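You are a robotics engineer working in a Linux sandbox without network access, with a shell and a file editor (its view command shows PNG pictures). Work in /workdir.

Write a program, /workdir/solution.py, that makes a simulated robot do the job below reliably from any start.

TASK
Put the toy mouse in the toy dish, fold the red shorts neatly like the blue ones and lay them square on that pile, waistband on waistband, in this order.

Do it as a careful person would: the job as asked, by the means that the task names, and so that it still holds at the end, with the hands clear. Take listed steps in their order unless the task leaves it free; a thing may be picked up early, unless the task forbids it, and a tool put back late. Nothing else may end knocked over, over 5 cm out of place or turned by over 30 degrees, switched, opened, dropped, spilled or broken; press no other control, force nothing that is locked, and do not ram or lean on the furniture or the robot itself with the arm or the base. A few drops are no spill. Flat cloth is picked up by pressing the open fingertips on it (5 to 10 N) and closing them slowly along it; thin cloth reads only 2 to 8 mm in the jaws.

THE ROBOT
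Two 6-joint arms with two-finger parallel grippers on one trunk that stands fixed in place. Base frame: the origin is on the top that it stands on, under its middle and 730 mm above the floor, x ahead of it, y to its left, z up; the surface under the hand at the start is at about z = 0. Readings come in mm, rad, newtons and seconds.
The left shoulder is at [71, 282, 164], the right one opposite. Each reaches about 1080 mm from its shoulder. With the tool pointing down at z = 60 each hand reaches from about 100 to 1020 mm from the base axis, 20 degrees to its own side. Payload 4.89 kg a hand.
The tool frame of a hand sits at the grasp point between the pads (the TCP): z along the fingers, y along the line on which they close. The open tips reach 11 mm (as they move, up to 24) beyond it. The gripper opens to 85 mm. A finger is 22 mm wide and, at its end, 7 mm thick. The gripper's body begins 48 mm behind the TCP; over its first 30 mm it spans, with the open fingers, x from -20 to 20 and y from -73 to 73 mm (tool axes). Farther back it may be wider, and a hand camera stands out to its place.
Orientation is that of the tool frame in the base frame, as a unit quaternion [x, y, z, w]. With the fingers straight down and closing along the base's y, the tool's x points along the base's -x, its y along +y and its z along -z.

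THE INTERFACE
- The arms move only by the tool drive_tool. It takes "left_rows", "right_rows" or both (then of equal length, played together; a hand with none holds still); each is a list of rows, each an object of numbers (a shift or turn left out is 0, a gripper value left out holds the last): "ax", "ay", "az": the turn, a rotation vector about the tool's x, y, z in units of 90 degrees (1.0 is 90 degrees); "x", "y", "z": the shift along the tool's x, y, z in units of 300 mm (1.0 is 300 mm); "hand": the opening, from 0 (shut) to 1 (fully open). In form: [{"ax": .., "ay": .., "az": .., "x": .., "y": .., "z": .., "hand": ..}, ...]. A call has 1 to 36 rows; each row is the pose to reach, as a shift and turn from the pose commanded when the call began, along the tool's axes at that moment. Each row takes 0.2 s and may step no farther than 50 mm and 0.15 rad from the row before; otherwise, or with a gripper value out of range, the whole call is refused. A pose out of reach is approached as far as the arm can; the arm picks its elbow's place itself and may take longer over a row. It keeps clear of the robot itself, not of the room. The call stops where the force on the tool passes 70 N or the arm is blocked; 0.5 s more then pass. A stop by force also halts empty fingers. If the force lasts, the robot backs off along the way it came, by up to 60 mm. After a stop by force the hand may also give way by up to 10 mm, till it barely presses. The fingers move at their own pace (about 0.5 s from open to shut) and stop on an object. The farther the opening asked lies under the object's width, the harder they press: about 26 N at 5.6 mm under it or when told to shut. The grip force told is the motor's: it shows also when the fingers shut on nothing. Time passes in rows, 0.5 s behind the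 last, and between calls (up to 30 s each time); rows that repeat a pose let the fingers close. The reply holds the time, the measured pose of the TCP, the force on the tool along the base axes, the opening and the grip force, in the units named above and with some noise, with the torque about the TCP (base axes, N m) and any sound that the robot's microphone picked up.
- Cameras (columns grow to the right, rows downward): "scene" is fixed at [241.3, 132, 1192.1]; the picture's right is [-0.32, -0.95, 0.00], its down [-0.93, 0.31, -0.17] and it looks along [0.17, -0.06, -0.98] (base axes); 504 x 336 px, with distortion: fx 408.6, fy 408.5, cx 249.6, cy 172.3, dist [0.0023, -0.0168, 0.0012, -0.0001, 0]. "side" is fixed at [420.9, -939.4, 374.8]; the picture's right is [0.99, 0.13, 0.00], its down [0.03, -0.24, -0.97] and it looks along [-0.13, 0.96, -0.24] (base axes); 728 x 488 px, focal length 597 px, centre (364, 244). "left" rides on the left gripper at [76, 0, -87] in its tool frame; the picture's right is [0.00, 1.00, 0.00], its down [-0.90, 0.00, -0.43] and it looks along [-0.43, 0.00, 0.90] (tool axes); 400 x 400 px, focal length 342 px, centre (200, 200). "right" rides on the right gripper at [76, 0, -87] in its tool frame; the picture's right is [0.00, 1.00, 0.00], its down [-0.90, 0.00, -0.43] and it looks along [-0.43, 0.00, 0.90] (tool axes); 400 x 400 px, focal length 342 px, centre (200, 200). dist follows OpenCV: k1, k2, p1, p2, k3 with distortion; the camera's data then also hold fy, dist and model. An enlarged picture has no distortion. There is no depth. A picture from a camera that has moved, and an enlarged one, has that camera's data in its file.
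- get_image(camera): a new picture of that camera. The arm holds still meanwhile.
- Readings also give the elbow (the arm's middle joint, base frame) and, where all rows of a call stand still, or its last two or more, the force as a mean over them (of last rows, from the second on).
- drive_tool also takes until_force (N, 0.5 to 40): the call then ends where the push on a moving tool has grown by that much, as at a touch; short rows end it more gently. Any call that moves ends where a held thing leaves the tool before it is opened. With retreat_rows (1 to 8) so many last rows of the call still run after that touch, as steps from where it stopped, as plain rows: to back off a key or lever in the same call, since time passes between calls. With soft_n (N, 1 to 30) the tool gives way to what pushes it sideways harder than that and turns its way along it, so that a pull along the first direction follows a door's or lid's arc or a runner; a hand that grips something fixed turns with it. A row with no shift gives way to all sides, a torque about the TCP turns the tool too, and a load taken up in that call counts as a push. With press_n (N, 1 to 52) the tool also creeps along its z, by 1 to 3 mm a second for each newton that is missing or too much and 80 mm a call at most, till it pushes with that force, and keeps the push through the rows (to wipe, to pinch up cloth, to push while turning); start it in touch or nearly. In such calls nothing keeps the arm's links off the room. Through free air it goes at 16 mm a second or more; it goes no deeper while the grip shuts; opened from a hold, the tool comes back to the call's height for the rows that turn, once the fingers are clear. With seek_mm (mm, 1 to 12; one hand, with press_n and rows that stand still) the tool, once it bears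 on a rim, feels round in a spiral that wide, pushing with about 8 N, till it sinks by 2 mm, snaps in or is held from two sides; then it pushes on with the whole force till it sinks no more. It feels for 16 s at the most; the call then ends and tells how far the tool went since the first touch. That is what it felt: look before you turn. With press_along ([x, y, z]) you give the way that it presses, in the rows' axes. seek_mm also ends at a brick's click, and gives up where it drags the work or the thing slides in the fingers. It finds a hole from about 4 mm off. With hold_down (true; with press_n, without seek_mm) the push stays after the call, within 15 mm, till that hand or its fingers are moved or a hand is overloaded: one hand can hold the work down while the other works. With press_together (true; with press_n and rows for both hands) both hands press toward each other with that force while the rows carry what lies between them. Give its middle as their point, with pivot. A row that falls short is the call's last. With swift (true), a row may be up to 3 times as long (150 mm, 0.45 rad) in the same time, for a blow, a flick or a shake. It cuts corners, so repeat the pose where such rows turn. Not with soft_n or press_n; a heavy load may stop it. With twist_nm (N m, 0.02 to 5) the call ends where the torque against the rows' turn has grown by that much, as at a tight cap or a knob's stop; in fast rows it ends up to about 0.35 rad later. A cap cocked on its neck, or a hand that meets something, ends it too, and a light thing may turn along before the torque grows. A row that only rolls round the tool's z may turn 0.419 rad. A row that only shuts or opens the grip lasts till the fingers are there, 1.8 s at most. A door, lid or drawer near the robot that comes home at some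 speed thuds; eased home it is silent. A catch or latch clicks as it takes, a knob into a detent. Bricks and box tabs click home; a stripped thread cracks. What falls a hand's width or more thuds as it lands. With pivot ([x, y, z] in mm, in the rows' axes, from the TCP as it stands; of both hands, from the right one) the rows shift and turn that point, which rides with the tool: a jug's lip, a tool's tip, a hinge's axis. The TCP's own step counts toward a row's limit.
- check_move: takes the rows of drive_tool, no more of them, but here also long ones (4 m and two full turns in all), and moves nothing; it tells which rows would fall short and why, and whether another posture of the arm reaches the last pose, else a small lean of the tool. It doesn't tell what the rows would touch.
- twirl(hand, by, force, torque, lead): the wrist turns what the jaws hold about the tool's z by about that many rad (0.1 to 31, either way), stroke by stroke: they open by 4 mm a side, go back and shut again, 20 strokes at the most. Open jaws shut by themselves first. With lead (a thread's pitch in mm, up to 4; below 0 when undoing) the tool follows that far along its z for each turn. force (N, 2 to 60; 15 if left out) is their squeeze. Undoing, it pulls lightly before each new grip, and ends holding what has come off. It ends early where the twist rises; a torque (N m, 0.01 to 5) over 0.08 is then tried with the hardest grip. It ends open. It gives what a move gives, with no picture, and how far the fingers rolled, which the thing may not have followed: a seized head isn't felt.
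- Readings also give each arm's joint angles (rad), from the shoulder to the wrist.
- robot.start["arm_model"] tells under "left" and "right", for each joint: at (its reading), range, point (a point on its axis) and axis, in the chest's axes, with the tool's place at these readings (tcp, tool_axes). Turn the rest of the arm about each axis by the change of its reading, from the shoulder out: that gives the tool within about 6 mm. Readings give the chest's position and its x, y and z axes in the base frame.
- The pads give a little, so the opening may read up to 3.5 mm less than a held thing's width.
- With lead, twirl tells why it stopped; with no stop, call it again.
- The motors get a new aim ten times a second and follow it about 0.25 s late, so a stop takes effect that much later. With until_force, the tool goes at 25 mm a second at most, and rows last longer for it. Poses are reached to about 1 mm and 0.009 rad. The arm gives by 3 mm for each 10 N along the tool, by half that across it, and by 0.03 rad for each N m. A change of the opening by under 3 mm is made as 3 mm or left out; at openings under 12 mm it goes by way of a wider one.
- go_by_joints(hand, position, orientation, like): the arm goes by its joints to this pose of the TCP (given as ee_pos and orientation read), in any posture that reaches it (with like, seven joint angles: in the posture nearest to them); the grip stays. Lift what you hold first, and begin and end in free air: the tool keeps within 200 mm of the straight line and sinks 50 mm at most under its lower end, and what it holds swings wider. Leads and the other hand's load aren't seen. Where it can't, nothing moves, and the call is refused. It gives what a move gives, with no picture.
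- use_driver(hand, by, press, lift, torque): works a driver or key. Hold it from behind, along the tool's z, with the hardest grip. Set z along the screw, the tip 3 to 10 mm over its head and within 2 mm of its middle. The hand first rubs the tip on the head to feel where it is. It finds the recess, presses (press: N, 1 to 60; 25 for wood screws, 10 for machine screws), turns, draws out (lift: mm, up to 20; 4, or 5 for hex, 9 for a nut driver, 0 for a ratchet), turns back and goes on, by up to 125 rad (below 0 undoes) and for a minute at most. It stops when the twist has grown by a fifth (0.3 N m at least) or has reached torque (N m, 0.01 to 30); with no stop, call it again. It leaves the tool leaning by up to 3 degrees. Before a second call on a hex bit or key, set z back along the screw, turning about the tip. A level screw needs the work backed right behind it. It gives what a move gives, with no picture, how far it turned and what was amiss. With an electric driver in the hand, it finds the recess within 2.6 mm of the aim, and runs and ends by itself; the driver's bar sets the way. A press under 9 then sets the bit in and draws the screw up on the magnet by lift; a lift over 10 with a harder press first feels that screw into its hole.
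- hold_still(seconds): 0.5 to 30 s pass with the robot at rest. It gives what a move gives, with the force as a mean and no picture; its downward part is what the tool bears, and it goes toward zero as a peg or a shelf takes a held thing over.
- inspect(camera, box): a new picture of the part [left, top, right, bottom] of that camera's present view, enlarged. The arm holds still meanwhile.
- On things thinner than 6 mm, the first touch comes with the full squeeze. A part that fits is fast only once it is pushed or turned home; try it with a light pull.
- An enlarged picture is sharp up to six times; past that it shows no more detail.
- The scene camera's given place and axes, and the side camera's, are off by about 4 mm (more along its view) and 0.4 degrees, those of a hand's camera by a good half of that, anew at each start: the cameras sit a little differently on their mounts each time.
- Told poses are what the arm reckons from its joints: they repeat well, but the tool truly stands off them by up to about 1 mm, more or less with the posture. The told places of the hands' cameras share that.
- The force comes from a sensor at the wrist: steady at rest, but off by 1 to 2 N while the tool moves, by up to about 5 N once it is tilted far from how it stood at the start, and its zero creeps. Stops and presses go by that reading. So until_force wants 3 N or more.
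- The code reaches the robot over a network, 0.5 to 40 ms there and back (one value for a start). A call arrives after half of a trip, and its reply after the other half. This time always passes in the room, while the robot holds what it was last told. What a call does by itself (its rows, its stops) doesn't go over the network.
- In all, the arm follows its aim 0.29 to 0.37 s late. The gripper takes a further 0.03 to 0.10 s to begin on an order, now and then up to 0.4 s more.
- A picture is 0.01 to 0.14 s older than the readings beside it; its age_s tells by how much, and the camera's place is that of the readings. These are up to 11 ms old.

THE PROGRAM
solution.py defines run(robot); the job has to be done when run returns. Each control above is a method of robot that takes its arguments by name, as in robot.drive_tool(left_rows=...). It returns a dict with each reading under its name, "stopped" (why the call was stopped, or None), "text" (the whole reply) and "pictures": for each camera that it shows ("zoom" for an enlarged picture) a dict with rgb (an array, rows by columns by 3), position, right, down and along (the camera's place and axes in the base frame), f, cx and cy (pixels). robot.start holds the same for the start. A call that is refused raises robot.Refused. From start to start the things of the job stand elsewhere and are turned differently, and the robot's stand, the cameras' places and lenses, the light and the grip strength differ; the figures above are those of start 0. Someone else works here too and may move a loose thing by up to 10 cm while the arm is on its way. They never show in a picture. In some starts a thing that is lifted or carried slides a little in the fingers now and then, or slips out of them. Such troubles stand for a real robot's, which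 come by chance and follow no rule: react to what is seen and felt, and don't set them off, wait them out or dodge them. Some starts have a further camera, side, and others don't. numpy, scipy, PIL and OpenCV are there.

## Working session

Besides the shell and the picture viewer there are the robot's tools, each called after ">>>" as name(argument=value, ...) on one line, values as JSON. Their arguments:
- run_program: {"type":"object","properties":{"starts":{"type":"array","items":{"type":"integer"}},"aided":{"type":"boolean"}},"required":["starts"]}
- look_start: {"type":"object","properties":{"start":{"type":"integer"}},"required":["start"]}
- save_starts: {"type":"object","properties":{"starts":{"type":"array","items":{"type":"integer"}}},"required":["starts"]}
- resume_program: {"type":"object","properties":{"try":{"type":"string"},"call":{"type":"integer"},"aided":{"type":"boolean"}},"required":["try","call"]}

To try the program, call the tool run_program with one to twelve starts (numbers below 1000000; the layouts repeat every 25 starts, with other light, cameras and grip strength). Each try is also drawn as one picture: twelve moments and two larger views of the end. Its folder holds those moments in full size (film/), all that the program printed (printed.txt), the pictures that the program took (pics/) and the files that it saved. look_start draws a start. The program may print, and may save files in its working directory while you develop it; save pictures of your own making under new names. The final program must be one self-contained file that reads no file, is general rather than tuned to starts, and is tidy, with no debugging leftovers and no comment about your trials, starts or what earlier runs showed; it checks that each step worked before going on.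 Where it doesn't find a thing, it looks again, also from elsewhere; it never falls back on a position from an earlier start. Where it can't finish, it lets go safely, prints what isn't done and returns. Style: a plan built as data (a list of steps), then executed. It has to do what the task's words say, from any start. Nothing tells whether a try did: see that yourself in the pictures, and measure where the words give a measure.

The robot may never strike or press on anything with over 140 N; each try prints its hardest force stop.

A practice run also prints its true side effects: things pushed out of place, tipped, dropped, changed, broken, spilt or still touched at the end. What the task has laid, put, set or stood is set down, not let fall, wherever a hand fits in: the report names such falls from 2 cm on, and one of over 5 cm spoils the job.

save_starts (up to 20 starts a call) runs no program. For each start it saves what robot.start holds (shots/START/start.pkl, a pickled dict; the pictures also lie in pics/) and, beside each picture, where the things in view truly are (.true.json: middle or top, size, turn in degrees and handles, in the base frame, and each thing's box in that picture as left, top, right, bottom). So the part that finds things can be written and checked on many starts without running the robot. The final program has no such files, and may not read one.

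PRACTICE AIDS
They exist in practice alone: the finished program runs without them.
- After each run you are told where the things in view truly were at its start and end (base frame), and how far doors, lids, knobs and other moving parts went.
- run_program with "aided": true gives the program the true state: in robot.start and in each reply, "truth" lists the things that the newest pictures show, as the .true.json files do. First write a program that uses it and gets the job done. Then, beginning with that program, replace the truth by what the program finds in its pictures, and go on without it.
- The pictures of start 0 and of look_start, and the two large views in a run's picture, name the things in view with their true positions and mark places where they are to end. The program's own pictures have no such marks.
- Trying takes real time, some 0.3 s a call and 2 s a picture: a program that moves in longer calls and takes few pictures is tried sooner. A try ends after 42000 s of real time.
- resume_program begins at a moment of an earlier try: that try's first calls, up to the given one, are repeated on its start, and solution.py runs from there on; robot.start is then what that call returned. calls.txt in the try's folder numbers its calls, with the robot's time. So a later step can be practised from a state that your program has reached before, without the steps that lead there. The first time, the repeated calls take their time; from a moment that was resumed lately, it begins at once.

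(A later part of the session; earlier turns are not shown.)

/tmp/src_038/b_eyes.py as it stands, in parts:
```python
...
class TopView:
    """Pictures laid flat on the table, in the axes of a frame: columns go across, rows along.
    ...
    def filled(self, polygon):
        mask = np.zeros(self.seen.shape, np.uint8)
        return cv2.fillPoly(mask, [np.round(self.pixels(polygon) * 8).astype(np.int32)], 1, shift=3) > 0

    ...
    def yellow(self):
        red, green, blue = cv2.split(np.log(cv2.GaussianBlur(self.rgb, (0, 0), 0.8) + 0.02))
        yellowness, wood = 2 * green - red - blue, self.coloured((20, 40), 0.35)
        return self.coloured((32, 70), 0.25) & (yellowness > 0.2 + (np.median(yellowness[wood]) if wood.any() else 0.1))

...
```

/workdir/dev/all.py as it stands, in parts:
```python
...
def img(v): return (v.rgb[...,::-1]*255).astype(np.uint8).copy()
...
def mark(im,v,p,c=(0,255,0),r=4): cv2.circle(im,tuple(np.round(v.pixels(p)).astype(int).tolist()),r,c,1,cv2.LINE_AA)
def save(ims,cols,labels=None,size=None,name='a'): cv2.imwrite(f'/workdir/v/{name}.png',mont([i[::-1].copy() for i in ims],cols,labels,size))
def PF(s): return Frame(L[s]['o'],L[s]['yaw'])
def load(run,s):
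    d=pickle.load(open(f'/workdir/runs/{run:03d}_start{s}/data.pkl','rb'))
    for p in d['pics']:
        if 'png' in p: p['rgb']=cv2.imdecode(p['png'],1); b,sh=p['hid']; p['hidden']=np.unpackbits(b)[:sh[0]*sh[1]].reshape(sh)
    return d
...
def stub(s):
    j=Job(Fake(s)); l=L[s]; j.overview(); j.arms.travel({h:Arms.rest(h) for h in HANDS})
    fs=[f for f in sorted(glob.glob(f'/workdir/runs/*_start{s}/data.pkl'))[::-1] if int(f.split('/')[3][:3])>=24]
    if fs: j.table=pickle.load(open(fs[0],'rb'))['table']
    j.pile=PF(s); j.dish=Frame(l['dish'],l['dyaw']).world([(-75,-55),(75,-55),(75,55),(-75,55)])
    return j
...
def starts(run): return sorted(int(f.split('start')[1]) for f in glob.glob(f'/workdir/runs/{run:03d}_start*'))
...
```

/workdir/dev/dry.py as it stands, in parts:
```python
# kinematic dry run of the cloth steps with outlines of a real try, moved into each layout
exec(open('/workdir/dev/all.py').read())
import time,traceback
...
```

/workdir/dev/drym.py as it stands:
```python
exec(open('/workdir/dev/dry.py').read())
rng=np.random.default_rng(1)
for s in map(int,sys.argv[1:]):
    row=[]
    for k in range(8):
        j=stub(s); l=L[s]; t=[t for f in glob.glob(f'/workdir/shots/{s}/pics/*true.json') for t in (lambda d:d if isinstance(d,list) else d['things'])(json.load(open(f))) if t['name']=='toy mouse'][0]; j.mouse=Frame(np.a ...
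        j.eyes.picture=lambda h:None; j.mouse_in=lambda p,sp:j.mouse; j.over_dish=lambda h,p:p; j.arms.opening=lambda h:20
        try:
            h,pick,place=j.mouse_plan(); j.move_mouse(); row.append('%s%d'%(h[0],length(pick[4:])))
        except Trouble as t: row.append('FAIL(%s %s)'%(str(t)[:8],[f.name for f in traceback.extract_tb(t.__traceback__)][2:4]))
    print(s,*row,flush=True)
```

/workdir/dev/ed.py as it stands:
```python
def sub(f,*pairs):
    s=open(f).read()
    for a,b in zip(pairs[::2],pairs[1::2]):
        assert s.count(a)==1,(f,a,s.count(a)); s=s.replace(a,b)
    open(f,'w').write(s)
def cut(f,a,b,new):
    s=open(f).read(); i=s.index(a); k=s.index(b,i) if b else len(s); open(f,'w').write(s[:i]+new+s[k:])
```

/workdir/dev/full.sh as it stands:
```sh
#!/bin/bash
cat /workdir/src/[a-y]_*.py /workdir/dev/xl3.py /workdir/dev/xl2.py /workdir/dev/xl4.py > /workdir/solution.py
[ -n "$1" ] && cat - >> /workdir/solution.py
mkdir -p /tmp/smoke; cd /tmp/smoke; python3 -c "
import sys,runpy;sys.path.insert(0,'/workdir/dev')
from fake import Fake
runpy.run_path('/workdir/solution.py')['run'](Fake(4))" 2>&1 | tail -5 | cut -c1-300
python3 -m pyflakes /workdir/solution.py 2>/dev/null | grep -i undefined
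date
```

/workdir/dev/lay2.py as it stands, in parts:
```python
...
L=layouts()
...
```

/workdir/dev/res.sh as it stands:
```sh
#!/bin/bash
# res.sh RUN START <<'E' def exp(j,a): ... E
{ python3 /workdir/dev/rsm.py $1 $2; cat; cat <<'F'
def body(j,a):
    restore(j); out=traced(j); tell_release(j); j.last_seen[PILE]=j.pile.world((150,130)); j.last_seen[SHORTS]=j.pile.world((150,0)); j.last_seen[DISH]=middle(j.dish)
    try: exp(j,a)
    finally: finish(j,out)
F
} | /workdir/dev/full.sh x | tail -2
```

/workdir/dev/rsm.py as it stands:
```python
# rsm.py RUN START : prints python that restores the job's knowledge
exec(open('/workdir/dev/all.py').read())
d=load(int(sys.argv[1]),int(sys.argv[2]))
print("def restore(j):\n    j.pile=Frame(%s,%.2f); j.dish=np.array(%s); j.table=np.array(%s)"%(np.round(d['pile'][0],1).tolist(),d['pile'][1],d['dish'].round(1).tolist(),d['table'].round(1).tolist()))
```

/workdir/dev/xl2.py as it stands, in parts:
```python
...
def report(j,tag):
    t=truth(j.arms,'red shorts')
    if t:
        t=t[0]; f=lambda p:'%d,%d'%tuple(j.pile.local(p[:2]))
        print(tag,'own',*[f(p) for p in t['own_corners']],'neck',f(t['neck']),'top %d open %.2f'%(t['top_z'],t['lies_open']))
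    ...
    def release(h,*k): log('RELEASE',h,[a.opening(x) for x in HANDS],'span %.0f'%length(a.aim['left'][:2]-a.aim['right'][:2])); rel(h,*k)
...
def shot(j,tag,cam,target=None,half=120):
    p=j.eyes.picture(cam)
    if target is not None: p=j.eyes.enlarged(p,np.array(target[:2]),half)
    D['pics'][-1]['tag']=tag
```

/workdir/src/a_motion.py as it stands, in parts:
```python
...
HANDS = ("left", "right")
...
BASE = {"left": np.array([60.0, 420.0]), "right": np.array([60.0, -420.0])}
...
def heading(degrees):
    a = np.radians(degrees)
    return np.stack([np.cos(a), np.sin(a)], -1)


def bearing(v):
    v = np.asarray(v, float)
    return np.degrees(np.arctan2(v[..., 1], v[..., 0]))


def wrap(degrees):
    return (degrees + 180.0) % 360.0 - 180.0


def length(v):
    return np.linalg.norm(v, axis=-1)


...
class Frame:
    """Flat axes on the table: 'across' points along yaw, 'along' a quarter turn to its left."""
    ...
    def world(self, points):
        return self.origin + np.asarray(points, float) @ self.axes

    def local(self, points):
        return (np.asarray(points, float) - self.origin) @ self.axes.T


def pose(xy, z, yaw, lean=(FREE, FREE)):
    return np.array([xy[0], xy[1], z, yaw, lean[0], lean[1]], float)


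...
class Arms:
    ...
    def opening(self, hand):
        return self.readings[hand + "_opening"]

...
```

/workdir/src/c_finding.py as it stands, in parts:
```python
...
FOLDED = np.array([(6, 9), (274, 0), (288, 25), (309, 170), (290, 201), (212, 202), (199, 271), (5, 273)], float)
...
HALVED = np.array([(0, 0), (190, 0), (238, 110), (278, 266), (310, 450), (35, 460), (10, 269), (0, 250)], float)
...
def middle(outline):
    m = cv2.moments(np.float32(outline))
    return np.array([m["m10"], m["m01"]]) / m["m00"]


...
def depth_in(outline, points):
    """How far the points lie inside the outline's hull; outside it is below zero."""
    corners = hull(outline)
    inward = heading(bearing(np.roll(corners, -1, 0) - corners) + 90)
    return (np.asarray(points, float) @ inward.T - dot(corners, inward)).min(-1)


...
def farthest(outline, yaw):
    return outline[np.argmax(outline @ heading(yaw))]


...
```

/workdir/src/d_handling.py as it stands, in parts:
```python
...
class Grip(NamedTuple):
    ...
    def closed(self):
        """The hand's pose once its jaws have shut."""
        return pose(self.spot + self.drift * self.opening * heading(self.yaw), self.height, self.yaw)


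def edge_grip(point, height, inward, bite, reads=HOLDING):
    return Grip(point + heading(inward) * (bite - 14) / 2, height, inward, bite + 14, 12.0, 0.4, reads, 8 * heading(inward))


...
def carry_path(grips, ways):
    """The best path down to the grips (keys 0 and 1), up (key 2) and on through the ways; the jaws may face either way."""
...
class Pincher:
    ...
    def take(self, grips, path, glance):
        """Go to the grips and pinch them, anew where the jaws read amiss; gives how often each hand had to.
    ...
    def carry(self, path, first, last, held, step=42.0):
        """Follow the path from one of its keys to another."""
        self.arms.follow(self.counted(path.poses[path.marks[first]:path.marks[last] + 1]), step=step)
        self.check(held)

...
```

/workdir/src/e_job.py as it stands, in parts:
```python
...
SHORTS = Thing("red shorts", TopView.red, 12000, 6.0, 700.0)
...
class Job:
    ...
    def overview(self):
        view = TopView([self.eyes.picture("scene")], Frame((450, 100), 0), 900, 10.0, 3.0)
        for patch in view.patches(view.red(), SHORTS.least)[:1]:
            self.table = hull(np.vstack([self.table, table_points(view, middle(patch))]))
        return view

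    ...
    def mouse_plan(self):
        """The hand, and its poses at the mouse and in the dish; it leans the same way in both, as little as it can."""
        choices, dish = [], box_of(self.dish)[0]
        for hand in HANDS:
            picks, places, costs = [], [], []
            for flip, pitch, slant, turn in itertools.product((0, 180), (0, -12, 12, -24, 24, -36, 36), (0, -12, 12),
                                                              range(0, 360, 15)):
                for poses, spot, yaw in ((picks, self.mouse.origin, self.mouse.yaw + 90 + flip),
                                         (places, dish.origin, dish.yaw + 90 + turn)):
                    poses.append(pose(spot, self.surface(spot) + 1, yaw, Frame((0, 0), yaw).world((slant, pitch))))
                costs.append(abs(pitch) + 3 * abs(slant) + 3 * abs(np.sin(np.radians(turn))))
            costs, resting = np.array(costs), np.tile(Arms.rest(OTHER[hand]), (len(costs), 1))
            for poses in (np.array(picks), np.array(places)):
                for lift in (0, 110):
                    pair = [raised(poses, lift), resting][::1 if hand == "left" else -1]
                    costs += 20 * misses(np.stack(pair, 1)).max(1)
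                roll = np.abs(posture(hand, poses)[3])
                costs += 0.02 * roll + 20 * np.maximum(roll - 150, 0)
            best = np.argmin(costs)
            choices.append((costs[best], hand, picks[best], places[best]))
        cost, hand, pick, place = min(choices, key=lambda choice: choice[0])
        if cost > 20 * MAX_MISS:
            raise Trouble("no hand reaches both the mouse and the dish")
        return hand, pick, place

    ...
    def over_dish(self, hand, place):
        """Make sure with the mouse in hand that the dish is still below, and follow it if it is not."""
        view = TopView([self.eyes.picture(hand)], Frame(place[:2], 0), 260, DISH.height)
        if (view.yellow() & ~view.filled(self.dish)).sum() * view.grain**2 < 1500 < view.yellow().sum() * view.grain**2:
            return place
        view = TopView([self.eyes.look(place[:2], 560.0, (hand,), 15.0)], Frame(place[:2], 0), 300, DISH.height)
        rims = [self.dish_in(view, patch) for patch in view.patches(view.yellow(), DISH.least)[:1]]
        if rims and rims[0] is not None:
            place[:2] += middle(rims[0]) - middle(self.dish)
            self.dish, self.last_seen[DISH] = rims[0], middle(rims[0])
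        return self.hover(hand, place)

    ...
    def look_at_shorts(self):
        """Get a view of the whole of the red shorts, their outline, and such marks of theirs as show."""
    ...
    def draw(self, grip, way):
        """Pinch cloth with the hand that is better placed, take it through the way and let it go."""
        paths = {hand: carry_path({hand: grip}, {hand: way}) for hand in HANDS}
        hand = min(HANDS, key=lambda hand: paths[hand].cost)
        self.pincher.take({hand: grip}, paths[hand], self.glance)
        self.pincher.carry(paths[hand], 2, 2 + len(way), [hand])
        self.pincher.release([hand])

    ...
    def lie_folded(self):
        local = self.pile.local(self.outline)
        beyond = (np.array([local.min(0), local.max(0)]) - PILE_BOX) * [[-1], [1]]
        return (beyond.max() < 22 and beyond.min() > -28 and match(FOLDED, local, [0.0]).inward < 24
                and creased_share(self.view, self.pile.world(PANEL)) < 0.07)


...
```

View /workdir/v/a.png

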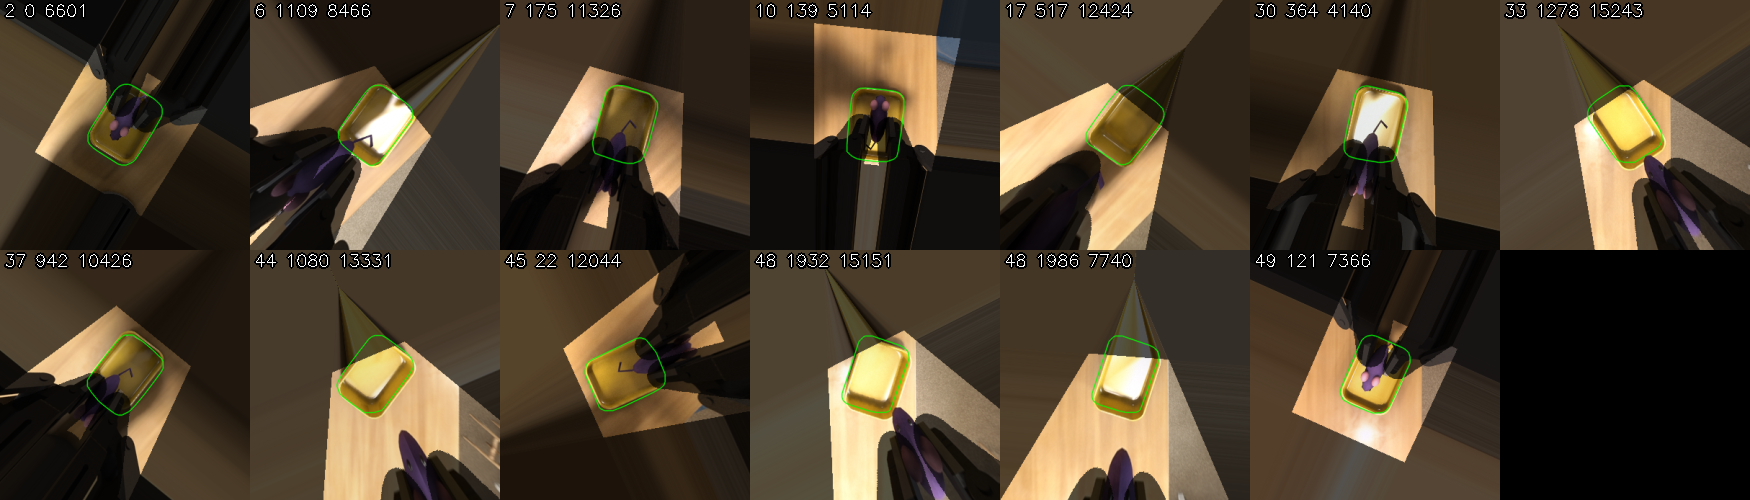

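```bash
cd /workdir && python3 - <<'E'
exec(open('/workdir/dev/ed.py').read())
E='/workdir/src/e_job.py'
sub(E,'''        if (view.yellow() & ~view.filled(self.dish)).sum() * view.grain**2 < 1500 < view.yellow().sum() * view.grain**2:
''','''        depths = depth_in(self.dish, view.ground[view.yellow()])
        if (depths < -14).sum() * view.grain**2 < 600 and len(depths) * view.grain**2 > 1500:
''','(0, -12, 12, -24, 24, -36, 36)','(0, -12, 12, -24, 24, -36, 36, -48, 48)')
exec(open('/workdir/dev/all.py').read())
for s in starts(41):
    d=load(41,s)
    for p in d['pics']:
        if p['by'][0]=='over_dish':
            v=TopView([p],Frame(middle(d['dish']),0),260,27.); print((depth_in(d['dish'],v.ground[v.yellow()])<-14).sum()*2.25,end=' ')
print()
for s in (21,5,3,20,17):
    P=PF(s); print(s,P.origin,P.yaw,L[s]['heap'],L[s]['dish'],[int(length(P.world(q)-BASE['right'])) for q in((35,-245),(150,-230),(160,100))],[int(length(P.world(q)-BASE['left'])) for q in((64,180),(30,-230),(30,246))])
j=stub(21); v=j.overview(); im=img(v); draw(im,v,j.table); draw(im,v,j.pile.world(FOLDED),(255,255,255)); draw(im,v,j.pile.world(HALVED+(5,-255)),(0,255,255))
for h in HANDS: mark(im,v,BASE[h],(255,0,0),10); draw(im,v,BASE[h]+1000*heading(np.arange(0,360,5)),(255,128,0))
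side=cv2.imread(glob.glob('/workdir/shots/21/pics/*side.png')[0]) if glob.glob('/workdir/shots/21/pics/*side.png') else im
save([im,side[::-1]],2,None,(600,600))
E
python3 dev/drym.py 11 13 17 23
```

```text
0.0 0.0 0.0 0.0 0.0 0.0 40.5 0.0 0.0 0.0 6.75 58.5 0.0 
21 [311.  806.9] 3.0 [368. 549.] [512. 166.] [1028, 1086, 1395] [646, 333, 688]
5 [211.6 401.9] 9.0 [326. 190.] [ 461. -193.] [626, 703, 990] [252, 324, 270]
3 [515.2 484.1] -47.0 [375. 217.] [ 334. -218.] [772, 747, 1066] [645, 328, 688]
20 [480.6 508.8] -48.0 [371. 241.] [ 296. -122.] [783, 750, 1063] [618, 283, 664]
17 [505.3 466.7] -38.0 [422. 197.] [ 235. -236.] [745, 744, 1073] [624, 361, 658]
11 l24 l23 l24 l24 l24 l23 l0 l12
13 r36 r36 r36 r36 r36 r37 l24 r36
17 l36 l36 l36 l48 l36 l36 l12 l24
23 l23 l36 l36 l36 l36 l36 r24 l12
```

View /workdir/v/a.png

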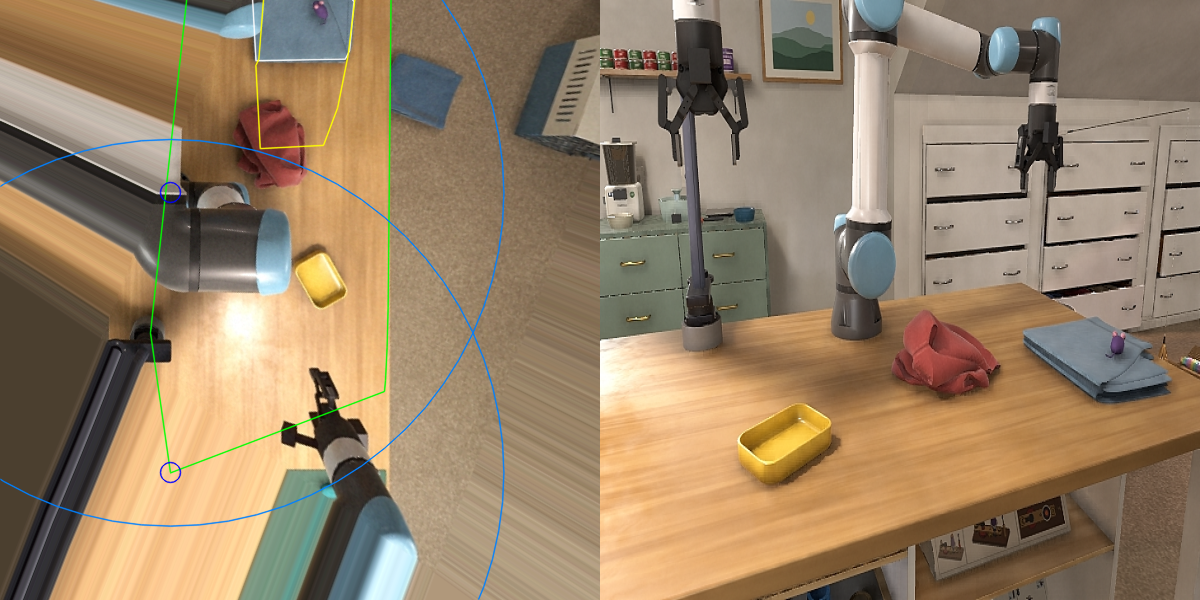

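```bash
cd /workdir && cat > dev/turn1.py <<'E'
def turn1(j,bite=48,at=0.5,course=((-190,90),(-75,190),(30,170),(130,110),(195,70),(228,48)),to=None,slant=12):
    a=j.arms; pile,outline=j.pile,j.outline
    corners=[farthest(outline,pile.yaw+t) for t in(-135,-55)]
    band=Frame(corners[0],bearing(corners[1]-corners[0])); loc=band.local(outline); x=at*length(corners[1]-corners[0])
    point=farthest(outline[np.abs(loc[:,0]-x)<10],band.yaw-90); g=edge_grip(point,0.0,band.yaw+90,bite)._replace(slant=slant)
    across=pile.local(g.closed()[:2])[0],to or x+4
    way=[pose(pile.world((np.interp(w,(-250,100),across),w)),z,g.yaw+np.interp(w,(-250,100),(0,wrap(pile.yaw-band.yaw)))) for w,z in course]
    path=carry_path({'left':g},{'left':way}); print('miss %.0f'%path.miss,end=' ')
    j.pincher.take({'left':g},path,lambda h:shot(j,'before',h)); shot(j,'after','left')
    j.pincher.carry(path,2,4,['left'],step=35.0); print(a.opening('left'),end=' '); shot(j,'apex','left')
    j.pincher.carry(path,4,2+len(way),['left'],step=35.0); print(a.opening('left'),end=' '); shot(j,'end','left')
    j.pincher.release(['left'],pile.axes[1]*20); j.last_seen[SHORTS]=pile.world((155,135)); j.look_at_shorts(); print(j.lie_folded()); report(j,'end')
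E
{ cat dev/turn1.py; cat <<'E'
def exp(j,a):
    j.look_at_shorts(); turn1(j)
E
} | dev/res.sh 41 7; grep -B4 -m1 "STEP turn_waist" runs/041_start7/log.txt | grep "grip<look" | cut -c1-40
```

```text
real 3 s
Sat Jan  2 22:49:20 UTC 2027
109 t168.5(1464) grip<look<seek  | l [59
```

```bash
cd /workdir; wc -l src/*.py; cat src/a_motion.py src/b_eyes.py
```

```text
  372 src/a_motion.py
  163 src/b_eyes.py
  203 src/c_finding.py
  225 src/d_handling.py
  469 src/e_job.py
 1432 total
"""Put the toy mouse in its dish, then fold the red shorts onto the pile of blue ones.

The shorts are spread by their waistband, lifted by their centre line so that they hang leg on
leg, drawn across the pile until the legs lie on it, and the waist is then turned over onto them.
"""
import contextlib
import itertools
from typing import Callable, NamedTuple

import cv2
import numpy as np
from scipy.ndimage import gaussian_filter1d, minimum_filter1d
from scipy.optimize import minimize
from scipy.spatial import cKDTree
from scipy.spatial.transform import Rotation


class Trouble(Exception):
    """A step did not work out."""


# ---------------------------------------------------------------------------- geometry
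# A hand's pose is [x, y, z, yaw, lean_x, lean_y] in mm and degrees: the place of the shut
# fingertips, the line on which the fingers close, and how they lean out of the vertical.

HANDS = ("left", "right")
OTHER = {"left": "right", "right": "left"}
BASE = {"left": np.array([60.0, 420.0]), "right": np.array([60.0, -420.0])}
UP = np.array([0.0, 0.0, 1.0])
TIP = 24.0      # the shut fingertips beyond the tool's point
FREE = np.nan   # a lean that is left to the planner


def heading(degrees):
    a = np.radians(degrees)
    return np.stack([np.cos(a), np.sin(a)], -1)


def bearing(v):
    v = np.asarray(v, float)
    return np.degrees(np.arctan2(v[..., 1], v[..., 0]))


def wrap(degrees):
    return (degrees + 180.0) % 360.0 - 180.0


def length(v):
    return np.linalg.norm(v, axis=-1)


def unit(v):
    v = np.asarray(v, float)
    return v / np.maximum(length(v), 1e-9)[..., None]


def dot(a, b):
    return (a * b).sum(-1)


class Frame:
    """Flat axes on the table: 'across' points along yaw, 'along' a quarter turn to its left."""

    def __init__(self, origin, yaw):
        self.origin, self.yaw = np.array(origin, float), float(yaw)
        self.axes = heading(np.array([yaw, yaw + 90.0]))

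    def world(self, points):
        return self.origin + np.asarray(points, float) @ self.axes

    def local(self, points):
        return (np.asarray(points, float) - self.origin) @ self.axes.T


def pose(xy, z, yaw, lean=(FREE, FREE)):
    return np.array([xy[0], xy[1], z, yaw, lean[0], lean[1]], float)


def raised(p, by):
    return p + np.array([0, 0, by, 0, 0, 0.0])


def loosened(p):
    return pose(p, p[2], p[3])


def tool_axes(poses):
    """Rotation matrices of an array of poses."""
    poses = np.atleast_2d(poses)
    c, s = heading(poses[:, 3]).T
    o = np.zeros(len(poses))
    upright = np.stack([np.stack([-s, c, o], 1), np.stack([c, s, o], 1), np.stack([o, o, o - 1], 1)], 2)
    lean = np.radians(np.stack([poses[:, 5], -poses[:, 4], o], 1))
    return Rotation.from_rotvec(lean).as_matrix() @ upright


def pose_of(tcp, axes):
    lean = unit(axes[:2, 2]) * np.degrees(np.arccos(np.clip(-axes[2, 2], -1, 1)))
    upright = Rotation.from_rotvec(np.radians([-lean[1], lean[0], 0.0]))
    tip = tcp + TIP * axes[:, 2]
    return pose(tip, tip[2], bearing(upright.apply(axes[:, 1])), lean)


def tip_shortfall(opening):
    """How far the open fingertips stand back from the shut ones."""
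    return np.interp(opening, [0, 20, 40, 60, 75, 85], [0, 0.4, 2, 5.3, 9.3, 13])


# ---------------------------------------------------------------------------- reach and clearance

LINK_RADII = np.array([62, 60, 50, 58, 42, 42, 42, 42, 40, 12, 18, 18], float)
LINK_ROOM = np.array([46, 46, 66, 66, 66, 48, 44, 44, 38, 38, 38, 38], float)  # wished from the other arm
CAMERA_POST = np.array([[[[0.0, 0.0, 0.0], [0.0, 0.0, 1100.0]]]])
MAX_MISS = 14.0   # mm by which a wished clearance may be missed
MAX_ROLL = 166.0  # range of the last joint


def posture(hand, poses):
    """The arm's links as segments, its stretch, the wrist's distance from the base, and the last joint."""
    poses = np.atleast_2d(poses)
    axes = tool_axes(poses)
    x, y, z = axes[:, :, 0], axes[:, :, 1], axes[:, :, 2]
    tcp = poses[:, :3] - TIP * z
    side = 1.0 if hand == "left" else -1.0
    foot = np.broadcast_to(np.r_[BASE[hand], 0.0], tcp.shape)
    shoulder = foot + 164 * UP
    wrist3 = tcp - 242 * z
    radius = length((wrist3 - foot)[:, :2])
    swing = bearing(wrist3 - foot) + side * np.degrees(np.arcsin(134 / np.maximum(radius, 140)))
    ahead = np.c_[heading(swing), np.zeros(len(tcp))]
    inward = side * np.cross(ahead, UP)
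    last_link = side * unit(np.cross(inward, z))
    wrist2 = wrist3 - 100 * last_link
    wrist1 = wrist2 - 127 * inward
    out, high = dot(wrist1 - shoulder, ahead), (wrist1 - shoulder)[:, 2]
    stretch = np.hypot(out, high)
    span = np.clip(stretch, 60, 816)
    pitch = np.arctan2(out, high) - np.arccos((425**2 + span**2 - 392**2) / (850 * span))
    elbow = shoulder + 425 * (np.sin(pitch)[:, None] * ahead + np.cos(pitch)[:, None] * UP)
    links = [(foot, shoulder + 20 * UP), (shoulder, shoulder + 150 * inward),
             (shoulder + 138 * inward, elbow + 138 * inward), (elbow + 150 * inward, elbow - 5 * inward),
             (elbow + 7 * inward, wrist1), (wrist1 - 15 * inward, wrist2), (wrist2 - 15 * last_link, wrist3),
             (wrist3 - 15 * z, wrist3 + 120 * z), (wrist3 + 120 * z, tcp - 60 * z), (tcp - 60 * z, tcp + 15 * z),
             (tcp - 87 * z, tcp - 87 * z + 76 * x), (tcp - 50 * z - 55 * y, tcp - 50 * z + 55 * y)]
    roll = np.degrees(np.arctan2(dot(y, last_link), -dot(x, last_link)))
    return np.moveaxis(np.array(links), 2, 0), stretch, radius, roll


def segment_gaps(first, second):
    """Distances between all pairs out of two sets of segments, for each sample."""
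    a, u = first[:, :, None, 0], (first[:, :, 1] - first[:, :, 0])[:, :, None]
    c, v = second[:, None, :, 0], (second[:, :, 1] - second[:, :, 0])[:, None]
    w = a - c
    uu, uv, vv, uw, vw = dot(u, u), dot(u, v), dot(v, v), dot(u, w), dot(v, w)
    s = np.clip((uv * vw - vv * uw) / (uu * vv - uv * uv + 1e-6), 0, 1)
    t = np.clip((uv * s + vw) / vv, 0, 1)
    s = np.clip((uv * t - uw) / uu, 0, 1)
    return length(w + s[..., None] * u - t[..., None] * v)


def misses(poses):
    """By how many mm each wish for reach and clearance is missed; poses is (samples, hand, 6)."""
    missed, arms = [], []
    for i, hand in enumerate(HANDS):
        links, stretch, radius, _ = posture(hand, poses[:, i])
        own = segment_gaps(links[:, 5:], links[:, :3]) - LINK_RADII[5:, None] - LINK_RADII[:3]
        post = segment_gaps(links[:, 2:], CAMERA_POST)[:, :, 0] - LINK_RADII[2:]
        lowest = (links[..., 2].min(2) - LINK_RADII)[:, [5, 7, 8, 10, 11]].min(1)
        missed += [stretch - 795, 215 - radius, 50 - own.min((1, 2)), 50 - post.min(1),
                   np.minimum(poses[:, i, 2], 70) + 10 - lowest, 4 * (length(poses[:, i, 4:]) - 65)]
        arms.append(links)
    between = segment_gaps(*arms) - LINK_RADII[:, None] - LINK_RADII
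    short = np.maximum(LINK_ROOM[:, None], LINK_ROOM) - between
    missed += [short[:, :5].max((1, 2)), short[:, 5:, :5].max((1, 2)), short[:, 5:, 5:].max((1, 2))]
    return np.maximum(np.stack(missed, 1), 0)


def subdivide(keys, shift, turn):
    """Key poses (keys, hand, 6) with poses put between them, and where the keys went."""
    change = np.nan_to_num(np.diff(keys, axis=0))
    need = np.maximum(length(change[..., :3]) / shift, length(change[..., 3:]) / turn).max(1)
    marks = np.r_[0, np.cumsum(np.maximum(np.ceil(need - 1e-6), 1))].astype(int)
    parts = [np.linspace(a, b, n, endpoint=False) for a, b, n in zip(keys, keys[1:], np.diff(marks))]
    dense = np.concatenate(parts + [keys[-1:]])
    dense[marks] = keys
    return dense, marks


class Path:
    """Key poses of both hands, with the free leans made as small and smooth as reach and clearance allow.

    slants maps the (key, hand) of each pinch to the lean wanted there along the line on which the fingers close.
    Underway, the first poses are the present ones, and only what gets worse than in them counts as missed."""

    def __init__(self, keys, slants=None, underway=False):
        poses, self.marks = subdivide(np.array(keys, float), 80.0, 30.0)
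        count = len(poses)
        free = np.isnan(poses[:, :, 4:])
        for i, k in itertools.product((0, 1), (4, 5)):
            known = np.flatnonzero(~free[:, i, k - 4])
            poses[:, i, k] = np.interp(np.arange(count), known, poses[known, i, k]) if len(known) else 0.0
        closing, slant = np.zeros((count, 2, 2)), np.zeros((count, 2))
        for (key, hand), value in (slants or {}).items():
            at = self.marks[key], HANDS.index(hand)
            closing[at], slant[at] = heading(poses[at][3]), value
        upright = 0.02 + 0.6 * length(closing)[..., None]
        nudges = np.zeros((5, 1, 2, 6))
        for j in range(4):
            nudges[j + 1, 0, j // 2, 4 + j % 2] = 0.2

        def cost(values):
            lean = poses[:, :, 4:]
            lean[free] = values
            missed = (misses((poses + nudges).reshape(-1, 2, 6)) ** 2).sum(1).reshape(5, count)
            change, askew = np.diff(lean, axis=0), dot(lean, closing) - slant
            slope = ((missed[1:] - missed[0]) / 0.2).T.reshape(count, 2, 2)
            slope += 2 * upright * lean + 8 * askew[..., None] * closing
            slope[1:] += 0.5 * change
            slope[:-1] -= 0.5 * change
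            total = missed[0].sum() + (upright * lean**2).sum() + 0.25 * (change**2).sum() + 4 * (askew**2).sum()
            return total, slope[free]

        values = poses[:, :, 4:][free]
        if len(values):
            values = minimize(cost, values, jac=True, method="L-BFGS-B", options={"maxfun": 70, "ftol": 1e-3}).x
        self.cost = cost(values)[0]
        self.poses, self.keys = poses, poses[self.marks]
        missed = misses(poses)
        self.miss = np.where(missed > missed[0] + 6, missed, 0).max() if underway else missed.max()
        for i, hand in enumerate(HANDS):
            roll = np.unwrap(posture(hand, poses[:, i])[3], period=360)
            self.miss = max(self.miss, 3 * (np.abs(roll).max() - MAX_ROLL))
        self.cost += 10 * self.miss**2


def path_from(here, ways):
    """The path from the hands' poses through each one's way (a list of poses); a hand without one stays."""
    count = max(len(way) for way in ways.values())
    return Path(np.stack([[here[hand]] + list(ways.get(hand, [here[hand]] * count)) for hand in HANDS], 1), underway=True)


# ---------------------------------------------------------------------------- the arms

class Arms:
    """Drives the hands through poses and keeps the latest readings."""

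    TRAVEL_HEIGHT = 190.0

    def __init__(self, robot):
        self.robot = robot
        self.readings = dict(robot.start)
        self.aim = {hand: self.measured(hand) for hand in HANDS}
        self.trail = []  # the poses that the hands went through since the last grip

    def note(self, reply):
        self.readings.update(reply)
        return reply

    def begin_trail(self):
        self.trail = [np.array([self.aim[hand] for hand in HANDS])]

    def measured(self, hand):
        axes = Rotation.from_quat(self.readings[hand + "_orientation"]).as_matrix()
        return pose_of(np.array(self.readings[hand + "_ee_pos"], float), axes)

    def force(self, hand):
        return np.array(self.readings[hand + "_ft_force"], float)

    def opening(self, hand):
        return self.readings[hand + "_opening"]

    def astray(self, hand):
        now, aim = self.measured(hand), self.aim[hand]
        return length(now[:3] - aim[:3]) > 16 or np.abs(tool_axes(now) - tool_axes(aim)).max() > 0.12

    def resync(self, hand):
        now = self.measured(hand)
        now[3] = self.aim[hand][3] + wrap(now[3] - self.aim[hand][3])
        self.aim[hand] = now

    def play(self, rows, openings=None, **options):
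        """Run through rows of poses (hand: poses), with openings (hand: mm, one or one a row)."""
        count = len(next(iter(rows.values())))
        feeling = "press_n" in options or "until_force" in options
        for first in range(0, count, 36):
            call = {}
            for hand, poses in rows.items():
                part = np.asarray(poses)[first:first + 36]
                axes = tool_axes(self.aim[hand])[0]
                turned = axes.T @ tool_axes(part)
                shifts = (part[:, :3] - self.aim[hand][:3]) @ axes + TIP * (UP - turned[:, :, 2])
                turns = Rotation.from_matrix(turned).as_rotvec()
                call[hand + "_rows"] = [dict(zip(("x", "y", "z", "ax", "ay", "az"), map(float, values)))
                                        for values in np.c_[shifts / 300, turns / (np.pi / 2)]]
                if hand in (openings or {}):
                    for row, width in zip(call[hand + "_rows"], np.broadcast_to(openings[hand], count)[first:]):
                        row["hand"] = float(np.clip(width / 85, 0, 1))
            try:
                reply = self.note(self.robot.drive_tool(**call, **options))
            except self.robot.Refused as refusal:
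                raise Trouble("a move was refused (%s)" % refusal) from refusal
            passed = np.stack([np.broadcast_to(rows.get(hand, self.aim[hand]), (count, 6)) for hand in HANDS], 1)[first:first + 36]
            self.aim = dict(zip(HANDS, passed[-1].copy()))
            away = length(passed[..., :3] - [self.measured(hand)[:3] for hand in HANDS]).sum(1)
            self.trail += list(passed[:np.argmin(away) + 1])
            short = reply["stopped"] or any(self.astray(hand) for hand in rows)
            if feeling or short:
                for hand in rows:
                    self.resync(hand)
            if short and not feeling:
                raise Trouble("a move ended short (%s)" % (reply["stopped"] or "out of reach"))
            if reply["stopped"]:
                break
        return reply

    def follow(self, poses, openings=None, step=42.0, **options):
        """Run through poses (samples, hand, 6), the first being the present one, at so many mm a row."""
        poses = np.array(poses)
        poses[0] = [self.aim[hand] for hand in HANDS]
        swift = step > 45
        dense = subdivide(poses, step, 18.0 if swift else 7.0)[0][1:]
        rows = {hand: dense[:, i] for i, hand in enumerate(HANDS)
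                if np.abs(dense[:, i] - self.aim[hand]).max() > 0.01 or hand in (openings or {})}
        if swift:
            options["swift"] = True
        return self.play(rows, openings, **options) if rows else None

    def move(self, ways, openings=None, step=42.0, **options):
        path = path_from(self.aim, ways)
        if path.miss > MAX_MISS:
            raise Trouble("no clear way for the arms")
        return self.follow(path.poses, openings, step, **options)

    def grip(self, openings):
        return self.play({hand: [self.aim[hand]] for hand in openings}, openings)

    def sweep(self, hand, here, goal, bend):
        """A way to the goal that goes up, round the arm's base and down, and keeps the last joint in range."""
        goal = np.array(goal)
        ends = np.array([here[:2], goal[:2]]) - BASE[hand]
        swing = wrap(np.diff(bearing(ends))[0])
        turn = swing + posture(hand, here)[3][0] - posture(hand, np.nan_to_num(goal))[3][0]
        goal[3] = here[3] + turn + wrap(goal[3] - here[3] - turn)
        heights = np.maximum([here[2], goal[2]], self.TRAVEL_HEIGHT)
        way = []
        for s in np.linspace(0, 1, 7):
            radius = np.interp(s, [0, 1], length(ends)) + bend * np.sin(np.pi * s)
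            way.append(pose(BASE[hand] + radius * heading(bearing(ends[0]) + s * swing),
                            np.interp(s, [0, 1], heights), here[3] + s * (goal[3] - here[3])))
        return [raised(here, min(40.0, heights[0] - here[2]))] + way + [goal]

    def travel(self, goals, openings=None, step=85.0):
        """Take the hands to their goals through free air: together if they can, else in turn or by way of their rests."""
        apart = [{hand: goals[hand]} for hand in goals]
        rests = [{hand: self.rest(hand)} for hand in HANDS]
        routes = [[goals], apart, apart[::-1], [rests[0], goals], [rests[1], goals], rests + apart, rests[::-1] + apart[::-1]]
        for route, bend in itertools.product(routes, (0.0, -120.0, 120.0)):
            here, paths = dict(self.aim), []
            for leg in route:
                paths.append(path_from(here, {hand: self.sweep(hand, here[hand], goal, bend) for hand, goal in leg.items()}))
                here = dict(zip(HANDS, paths[-1].keys[-1]))
                if paths[-1].miss > MAX_MISS:
                    break
            else:
                return self.follow(np.concatenate([paths[0].poses] + [path.poses[1:] for path in paths[1:]]), openings, step)
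        raise Trouble("no clear way for the arms")

    @staticmethod
    def rest(hand):
        """A pose out to the hand's own side, clear of the work."""
        side = 1.0 if hand == "left" else -1.0
        return pose(BASE[hand] + 430 * heading(side * 30.0), 360.0, 90 + side * 45.0, (0.0, 0.0))


# ---------------------------------------------------------------------------- looking

CAMERA_AT = np.array([76.0, 0.0, -87.0])  # a hand's camera in its tool frame
CAMERA_AXES = np.array([[0.0, 1.0, 0.0], [-0.903, 0.0, -0.43], [-0.43, 0.0, 0.903]])  # right, down, along


def project(picture, points):
    """Pixel positions of points in a picture, and their depths."""
    d = np.asarray(points, float) - picture["position"]
    depth = np.maximum(d @ np.asarray(picture["along"]), 1.0)
    x, y = d @ np.asarray(picture["right"]) / depth, d @ np.asarray(picture["down"]) / depth
    if picture.get("dist") is not None:
        k1, k2, p1, p2, k3 = picture["dist"]
        r = np.minimum(x * x + y * y, 1.5)
        bulge = 1 + k1 * r + k2 * r**2 + k3 * r**3
        x, y = x * bulge + 2 * p1 * x * y + p2 * (r + 2 * x * x), y * bulge + p1 * (r + 2 * y * y) + 2 * p2 * x * y
    fy = picture.get("fy") or picture["f"]
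    return np.stack([picture["cx"] + picture["f"] * x, picture["cy"] + fy * y], -1) - 0.5, depth


def viewpoints(hand, target, height):
    """Poses from which the hand's camera looks at the target, and how far each is from straight above it."""
    outward = unit(target - BASE[hand])
    poses, offsets = [], []
    for shift, drop, turn in itertools.product((0, -90, 90, -180, -300, -420), (0, 70), range(0, 360, 20)):
        eye = np.r_[target + shift * outward, height - drop]
        along = unit(np.r_[target, 0.0] - eye)
        right = unit(np.cross(np.r_[heading(turn), 0.0], along))
        axes = np.stack([right, np.cross(along, right), along], 1) @ CAMERA_AXES
        poses.append(pose_of(eye - axes @ CAMERA_AT, axes))
        offsets.append(abs(shift) + drop)
    return np.array(poses), np.array(offsets)


class Eyes:
    """Takes pictures, and marks in each what the arms hide."""

    def __init__(self, arms):
        self.arms = arms

    def picture(self, camera):
        picture = dict(self.arms.note(self.arms.robot.get_image(camera=camera))["pictures"][camera])
        return dict(picture, camera=camera, hidden=self.hidden(picture, camera))

    def enlarged(self, picture, target, half):
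        """A sharper picture of the table round the target, from where the given one was just taken."""
        corners = [(*(target + half * np.array(d)), 0.0) for d in ((1, 0), (0, 1), (-1, 0), (0, -1))]
        pixels = project(picture, corners)[0]
        centre, size = pixels.mean(0), length(pixels - pixels.mean(0)).max()
        box = np.clip([centre - size, centre + size], 0, picture["hidden"].shape[::-1]).astype(int).ravel().tolist()
        zoom = dict(self.arms.note(self.arms.robot.inspect(camera=picture["camera"], box=box))["pictures"]["zoom"])
        return dict(zoom, camera=picture["camera"], hidden=self.hidden(zoom, picture["camera"]))

    def hidden(self, picture, camera):
        mask = np.zeros(picture["rgb"].shape[:2], np.uint8)
        for hand in HANDS:
            now = self.arms.measured(hand)
            parts = list(zip(posture(hand, now)[0][0], LINK_RADII + 8))
            if hand == camera:
                _, y, z = tool_axes(now)[0].T
                gap = self.arms.opening(hand) / 2
                parts = parts[:5] + [(now[:3] + np.array([s * (gap + 6) * y - 14 * z, s * (gap + 12) * y - 64 * z]), 16)
                                     for s in (-1, 1)]
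            for (a, b), radius in parts:
                pixels, depths = project(picture, np.linspace(a, b, int(length(b - a) / radius * 3) + 2))
                for (u, v), depth in zip(pixels, depths):
                    if depth > 40 and max(abs(u), abs(v)) < 5000:
                        cv2.circle(mask, (int(u), int(v)), int(picture["f"] * radius / depth), 1, -1)
        return mask

    def look(self, target, height, hands=HANDS, opening=85.0):
        """A picture of the target from above, by whichever hand gets the better view; the other one rests."""
        arms, choices = self.arms, []
        for hand in hands:
            poses, offsets = viewpoints(hand, np.asarray(target, float), height)
            both = np.stack([poses if h == hand else np.tile(arms.rest(h), (len(poses), 1)) for h in HANDS], 1)
            roll = posture(hand, poses)[3]
            cost = (offsets + 0.25 * np.abs(roll - posture(hand, arms.aim[hand])[3])
                    + 0.1 * length(poses[:, :3] - arms.aim[hand][:3])
                    + 50 * misses(both).max(1) + 50 * np.maximum(np.abs(roll) - 150, 0))
            choices += [(cost[k], hand, poses[k]) for k in np.argsort(cost)[:3]]
        for _, hand, goal in sorted(choices, key=lambda choice: choice[0]):
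            try:
                arms.travel({hand: goal, OTHER[hand]: arms.rest(OTHER[hand])}, {hand: opening})
            except Trouble:
                continue
            arms.grip({hand: opening})
            return self.picture(hand)
        raise Trouble("no view of the table at %s" % np.round(target))


class TopView:
    """Pictures laid flat on the table, in the axes of a frame: columns go across, rows along.

    Later pictures fill in what earlier ones do not show; height is a number or a function of the place."""

    def __init__(self, pictures, frame, half, height, grain=1.5):
        self.frame, self.grain = frame, grain
        ticks = np.arange(-half, half, grain)
        self.low = ticks[0]
        self.ground = frame.world(np.stack(np.meshgrid(ticks, ticks), -1))
        shape = self.ground.shape[:2]
        points = np.dstack([self.ground, height(self.ground) if callable(height) else np.full(shape, height)])
        self.rgb, self.seen = np.zeros(shape + (3,), np.float32), np.zeros(shape, bool)
        for picture in pictures:
            pixels = project(picture, points)[0].astype(np.float32)
            shown = cv2.remap(1 - picture["hidden"], pixels, None, cv2.INTER_NEAREST) > 0
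            colours = cv2.remap(picture["rgb"], pixels, None, cv2.INTER_LINEAR, borderMode=cv2.BORDER_REPLICATE)
            self.rgb[~self.seen] = colours[~self.seen] / 255
            self.seen |= shown
        hue, self.saturation, self.value = cv2.split(cv2.cvtColor(cv2.GaussianBlur(self.rgb, (0, 0), 0.7), cv2.COLOR_RGB2HSV))
        self.hue = (hue + 45) % 360 - 45

    def world(self, pixels):
        return self.frame.world(self.low + np.asarray(pixels, float) * self.grain)

    def pixels(self, points):
        return (self.frame.local(points) - self.low) / self.grain

    def filled(self, polygon):
        mask = np.zeros(self.seen.shape, np.uint8)
        return cv2.fillPoly(mask, [np.round(self.pixels(polygon) * 8).astype(np.int32)], 1, shift=3) > 0

    def coloured(self, hues, saturation):
        return self.seen & (self.hue > hues[0]) & (self.hue < hues[1]) & (self.saturation > saturation) & (self.value > 0.06)

    def red(self):
        return self.coloured((-22, 15), 0.27)

    def blue(self):
        return self.coloured((165, 240), 0.1)

    def purple(self):
        return self.coloured((246, 305), 0.2)

    def warmth(self):
        """How far blue falls short of green: more on the wood than on the floor."""
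        _, green, blue = cv2.split(cv2.GaussianBlur(self.rgb, (0, 0), 1.0))
        return (green - blue) / (green + 0.02)

    def yellow(self):
        red, green, blue = cv2.split(np.log(cv2.GaussianBlur(self.rgb, (0, 0), 0.8) + 0.02))
        yellowness, wood = 2 * green - red - blue, self.coloured((20, 40), 0.35)
        return self.coloured((32, 70), 0.25) & (yellowness > 0.2 + (np.median(yellowness[wood]) if wood.any() else 0.1))

    def patches(self, mask, least, bridge=3.0):
        """The outlines (world points) of the mask's patches of at least so many mm2, the largest first."""
        size = 2 * int(bridge / self.grain / 2) + 1
        mask = cv2.morphologyEx(mask.astype(np.uint8), cv2.MORPH_CLOSE, np.ones((size, size), np.uint8))
        mask = cv2.morphologyEx(mask, cv2.MORPH_OPEN, np.ones((2, 2), np.uint8), anchor=(0, 0))
        contours = cv2.findContours(mask, cv2.RETR_EXTERNAL, cv2.CHAIN_APPROX_NONE)[0]
        contours = sorted(contours, key=cv2.contourArea, reverse=True)
        return [self.world(c[::-1, 0]) for c in contours if cv2.contourArea(c) * self.grain**2 >= least]

    def cut_off(self, outline):
        """The points at which the outline only ends because nothing more is seen."""
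        unseen = cv2.dilate(np.pad(~self.seen, 1, constant_values=True).astype(np.uint8), np.ones((7, 7), np.uint8))[1:-1, 1:-1]
        return outline[self.sample(unseen, outline[None])[0] > 0]

    def sample(self, layer, points):
        return cv2.remap(layer, self.pixels(points).astype(np.float32), None, cv2.INTER_LINEAR)
```

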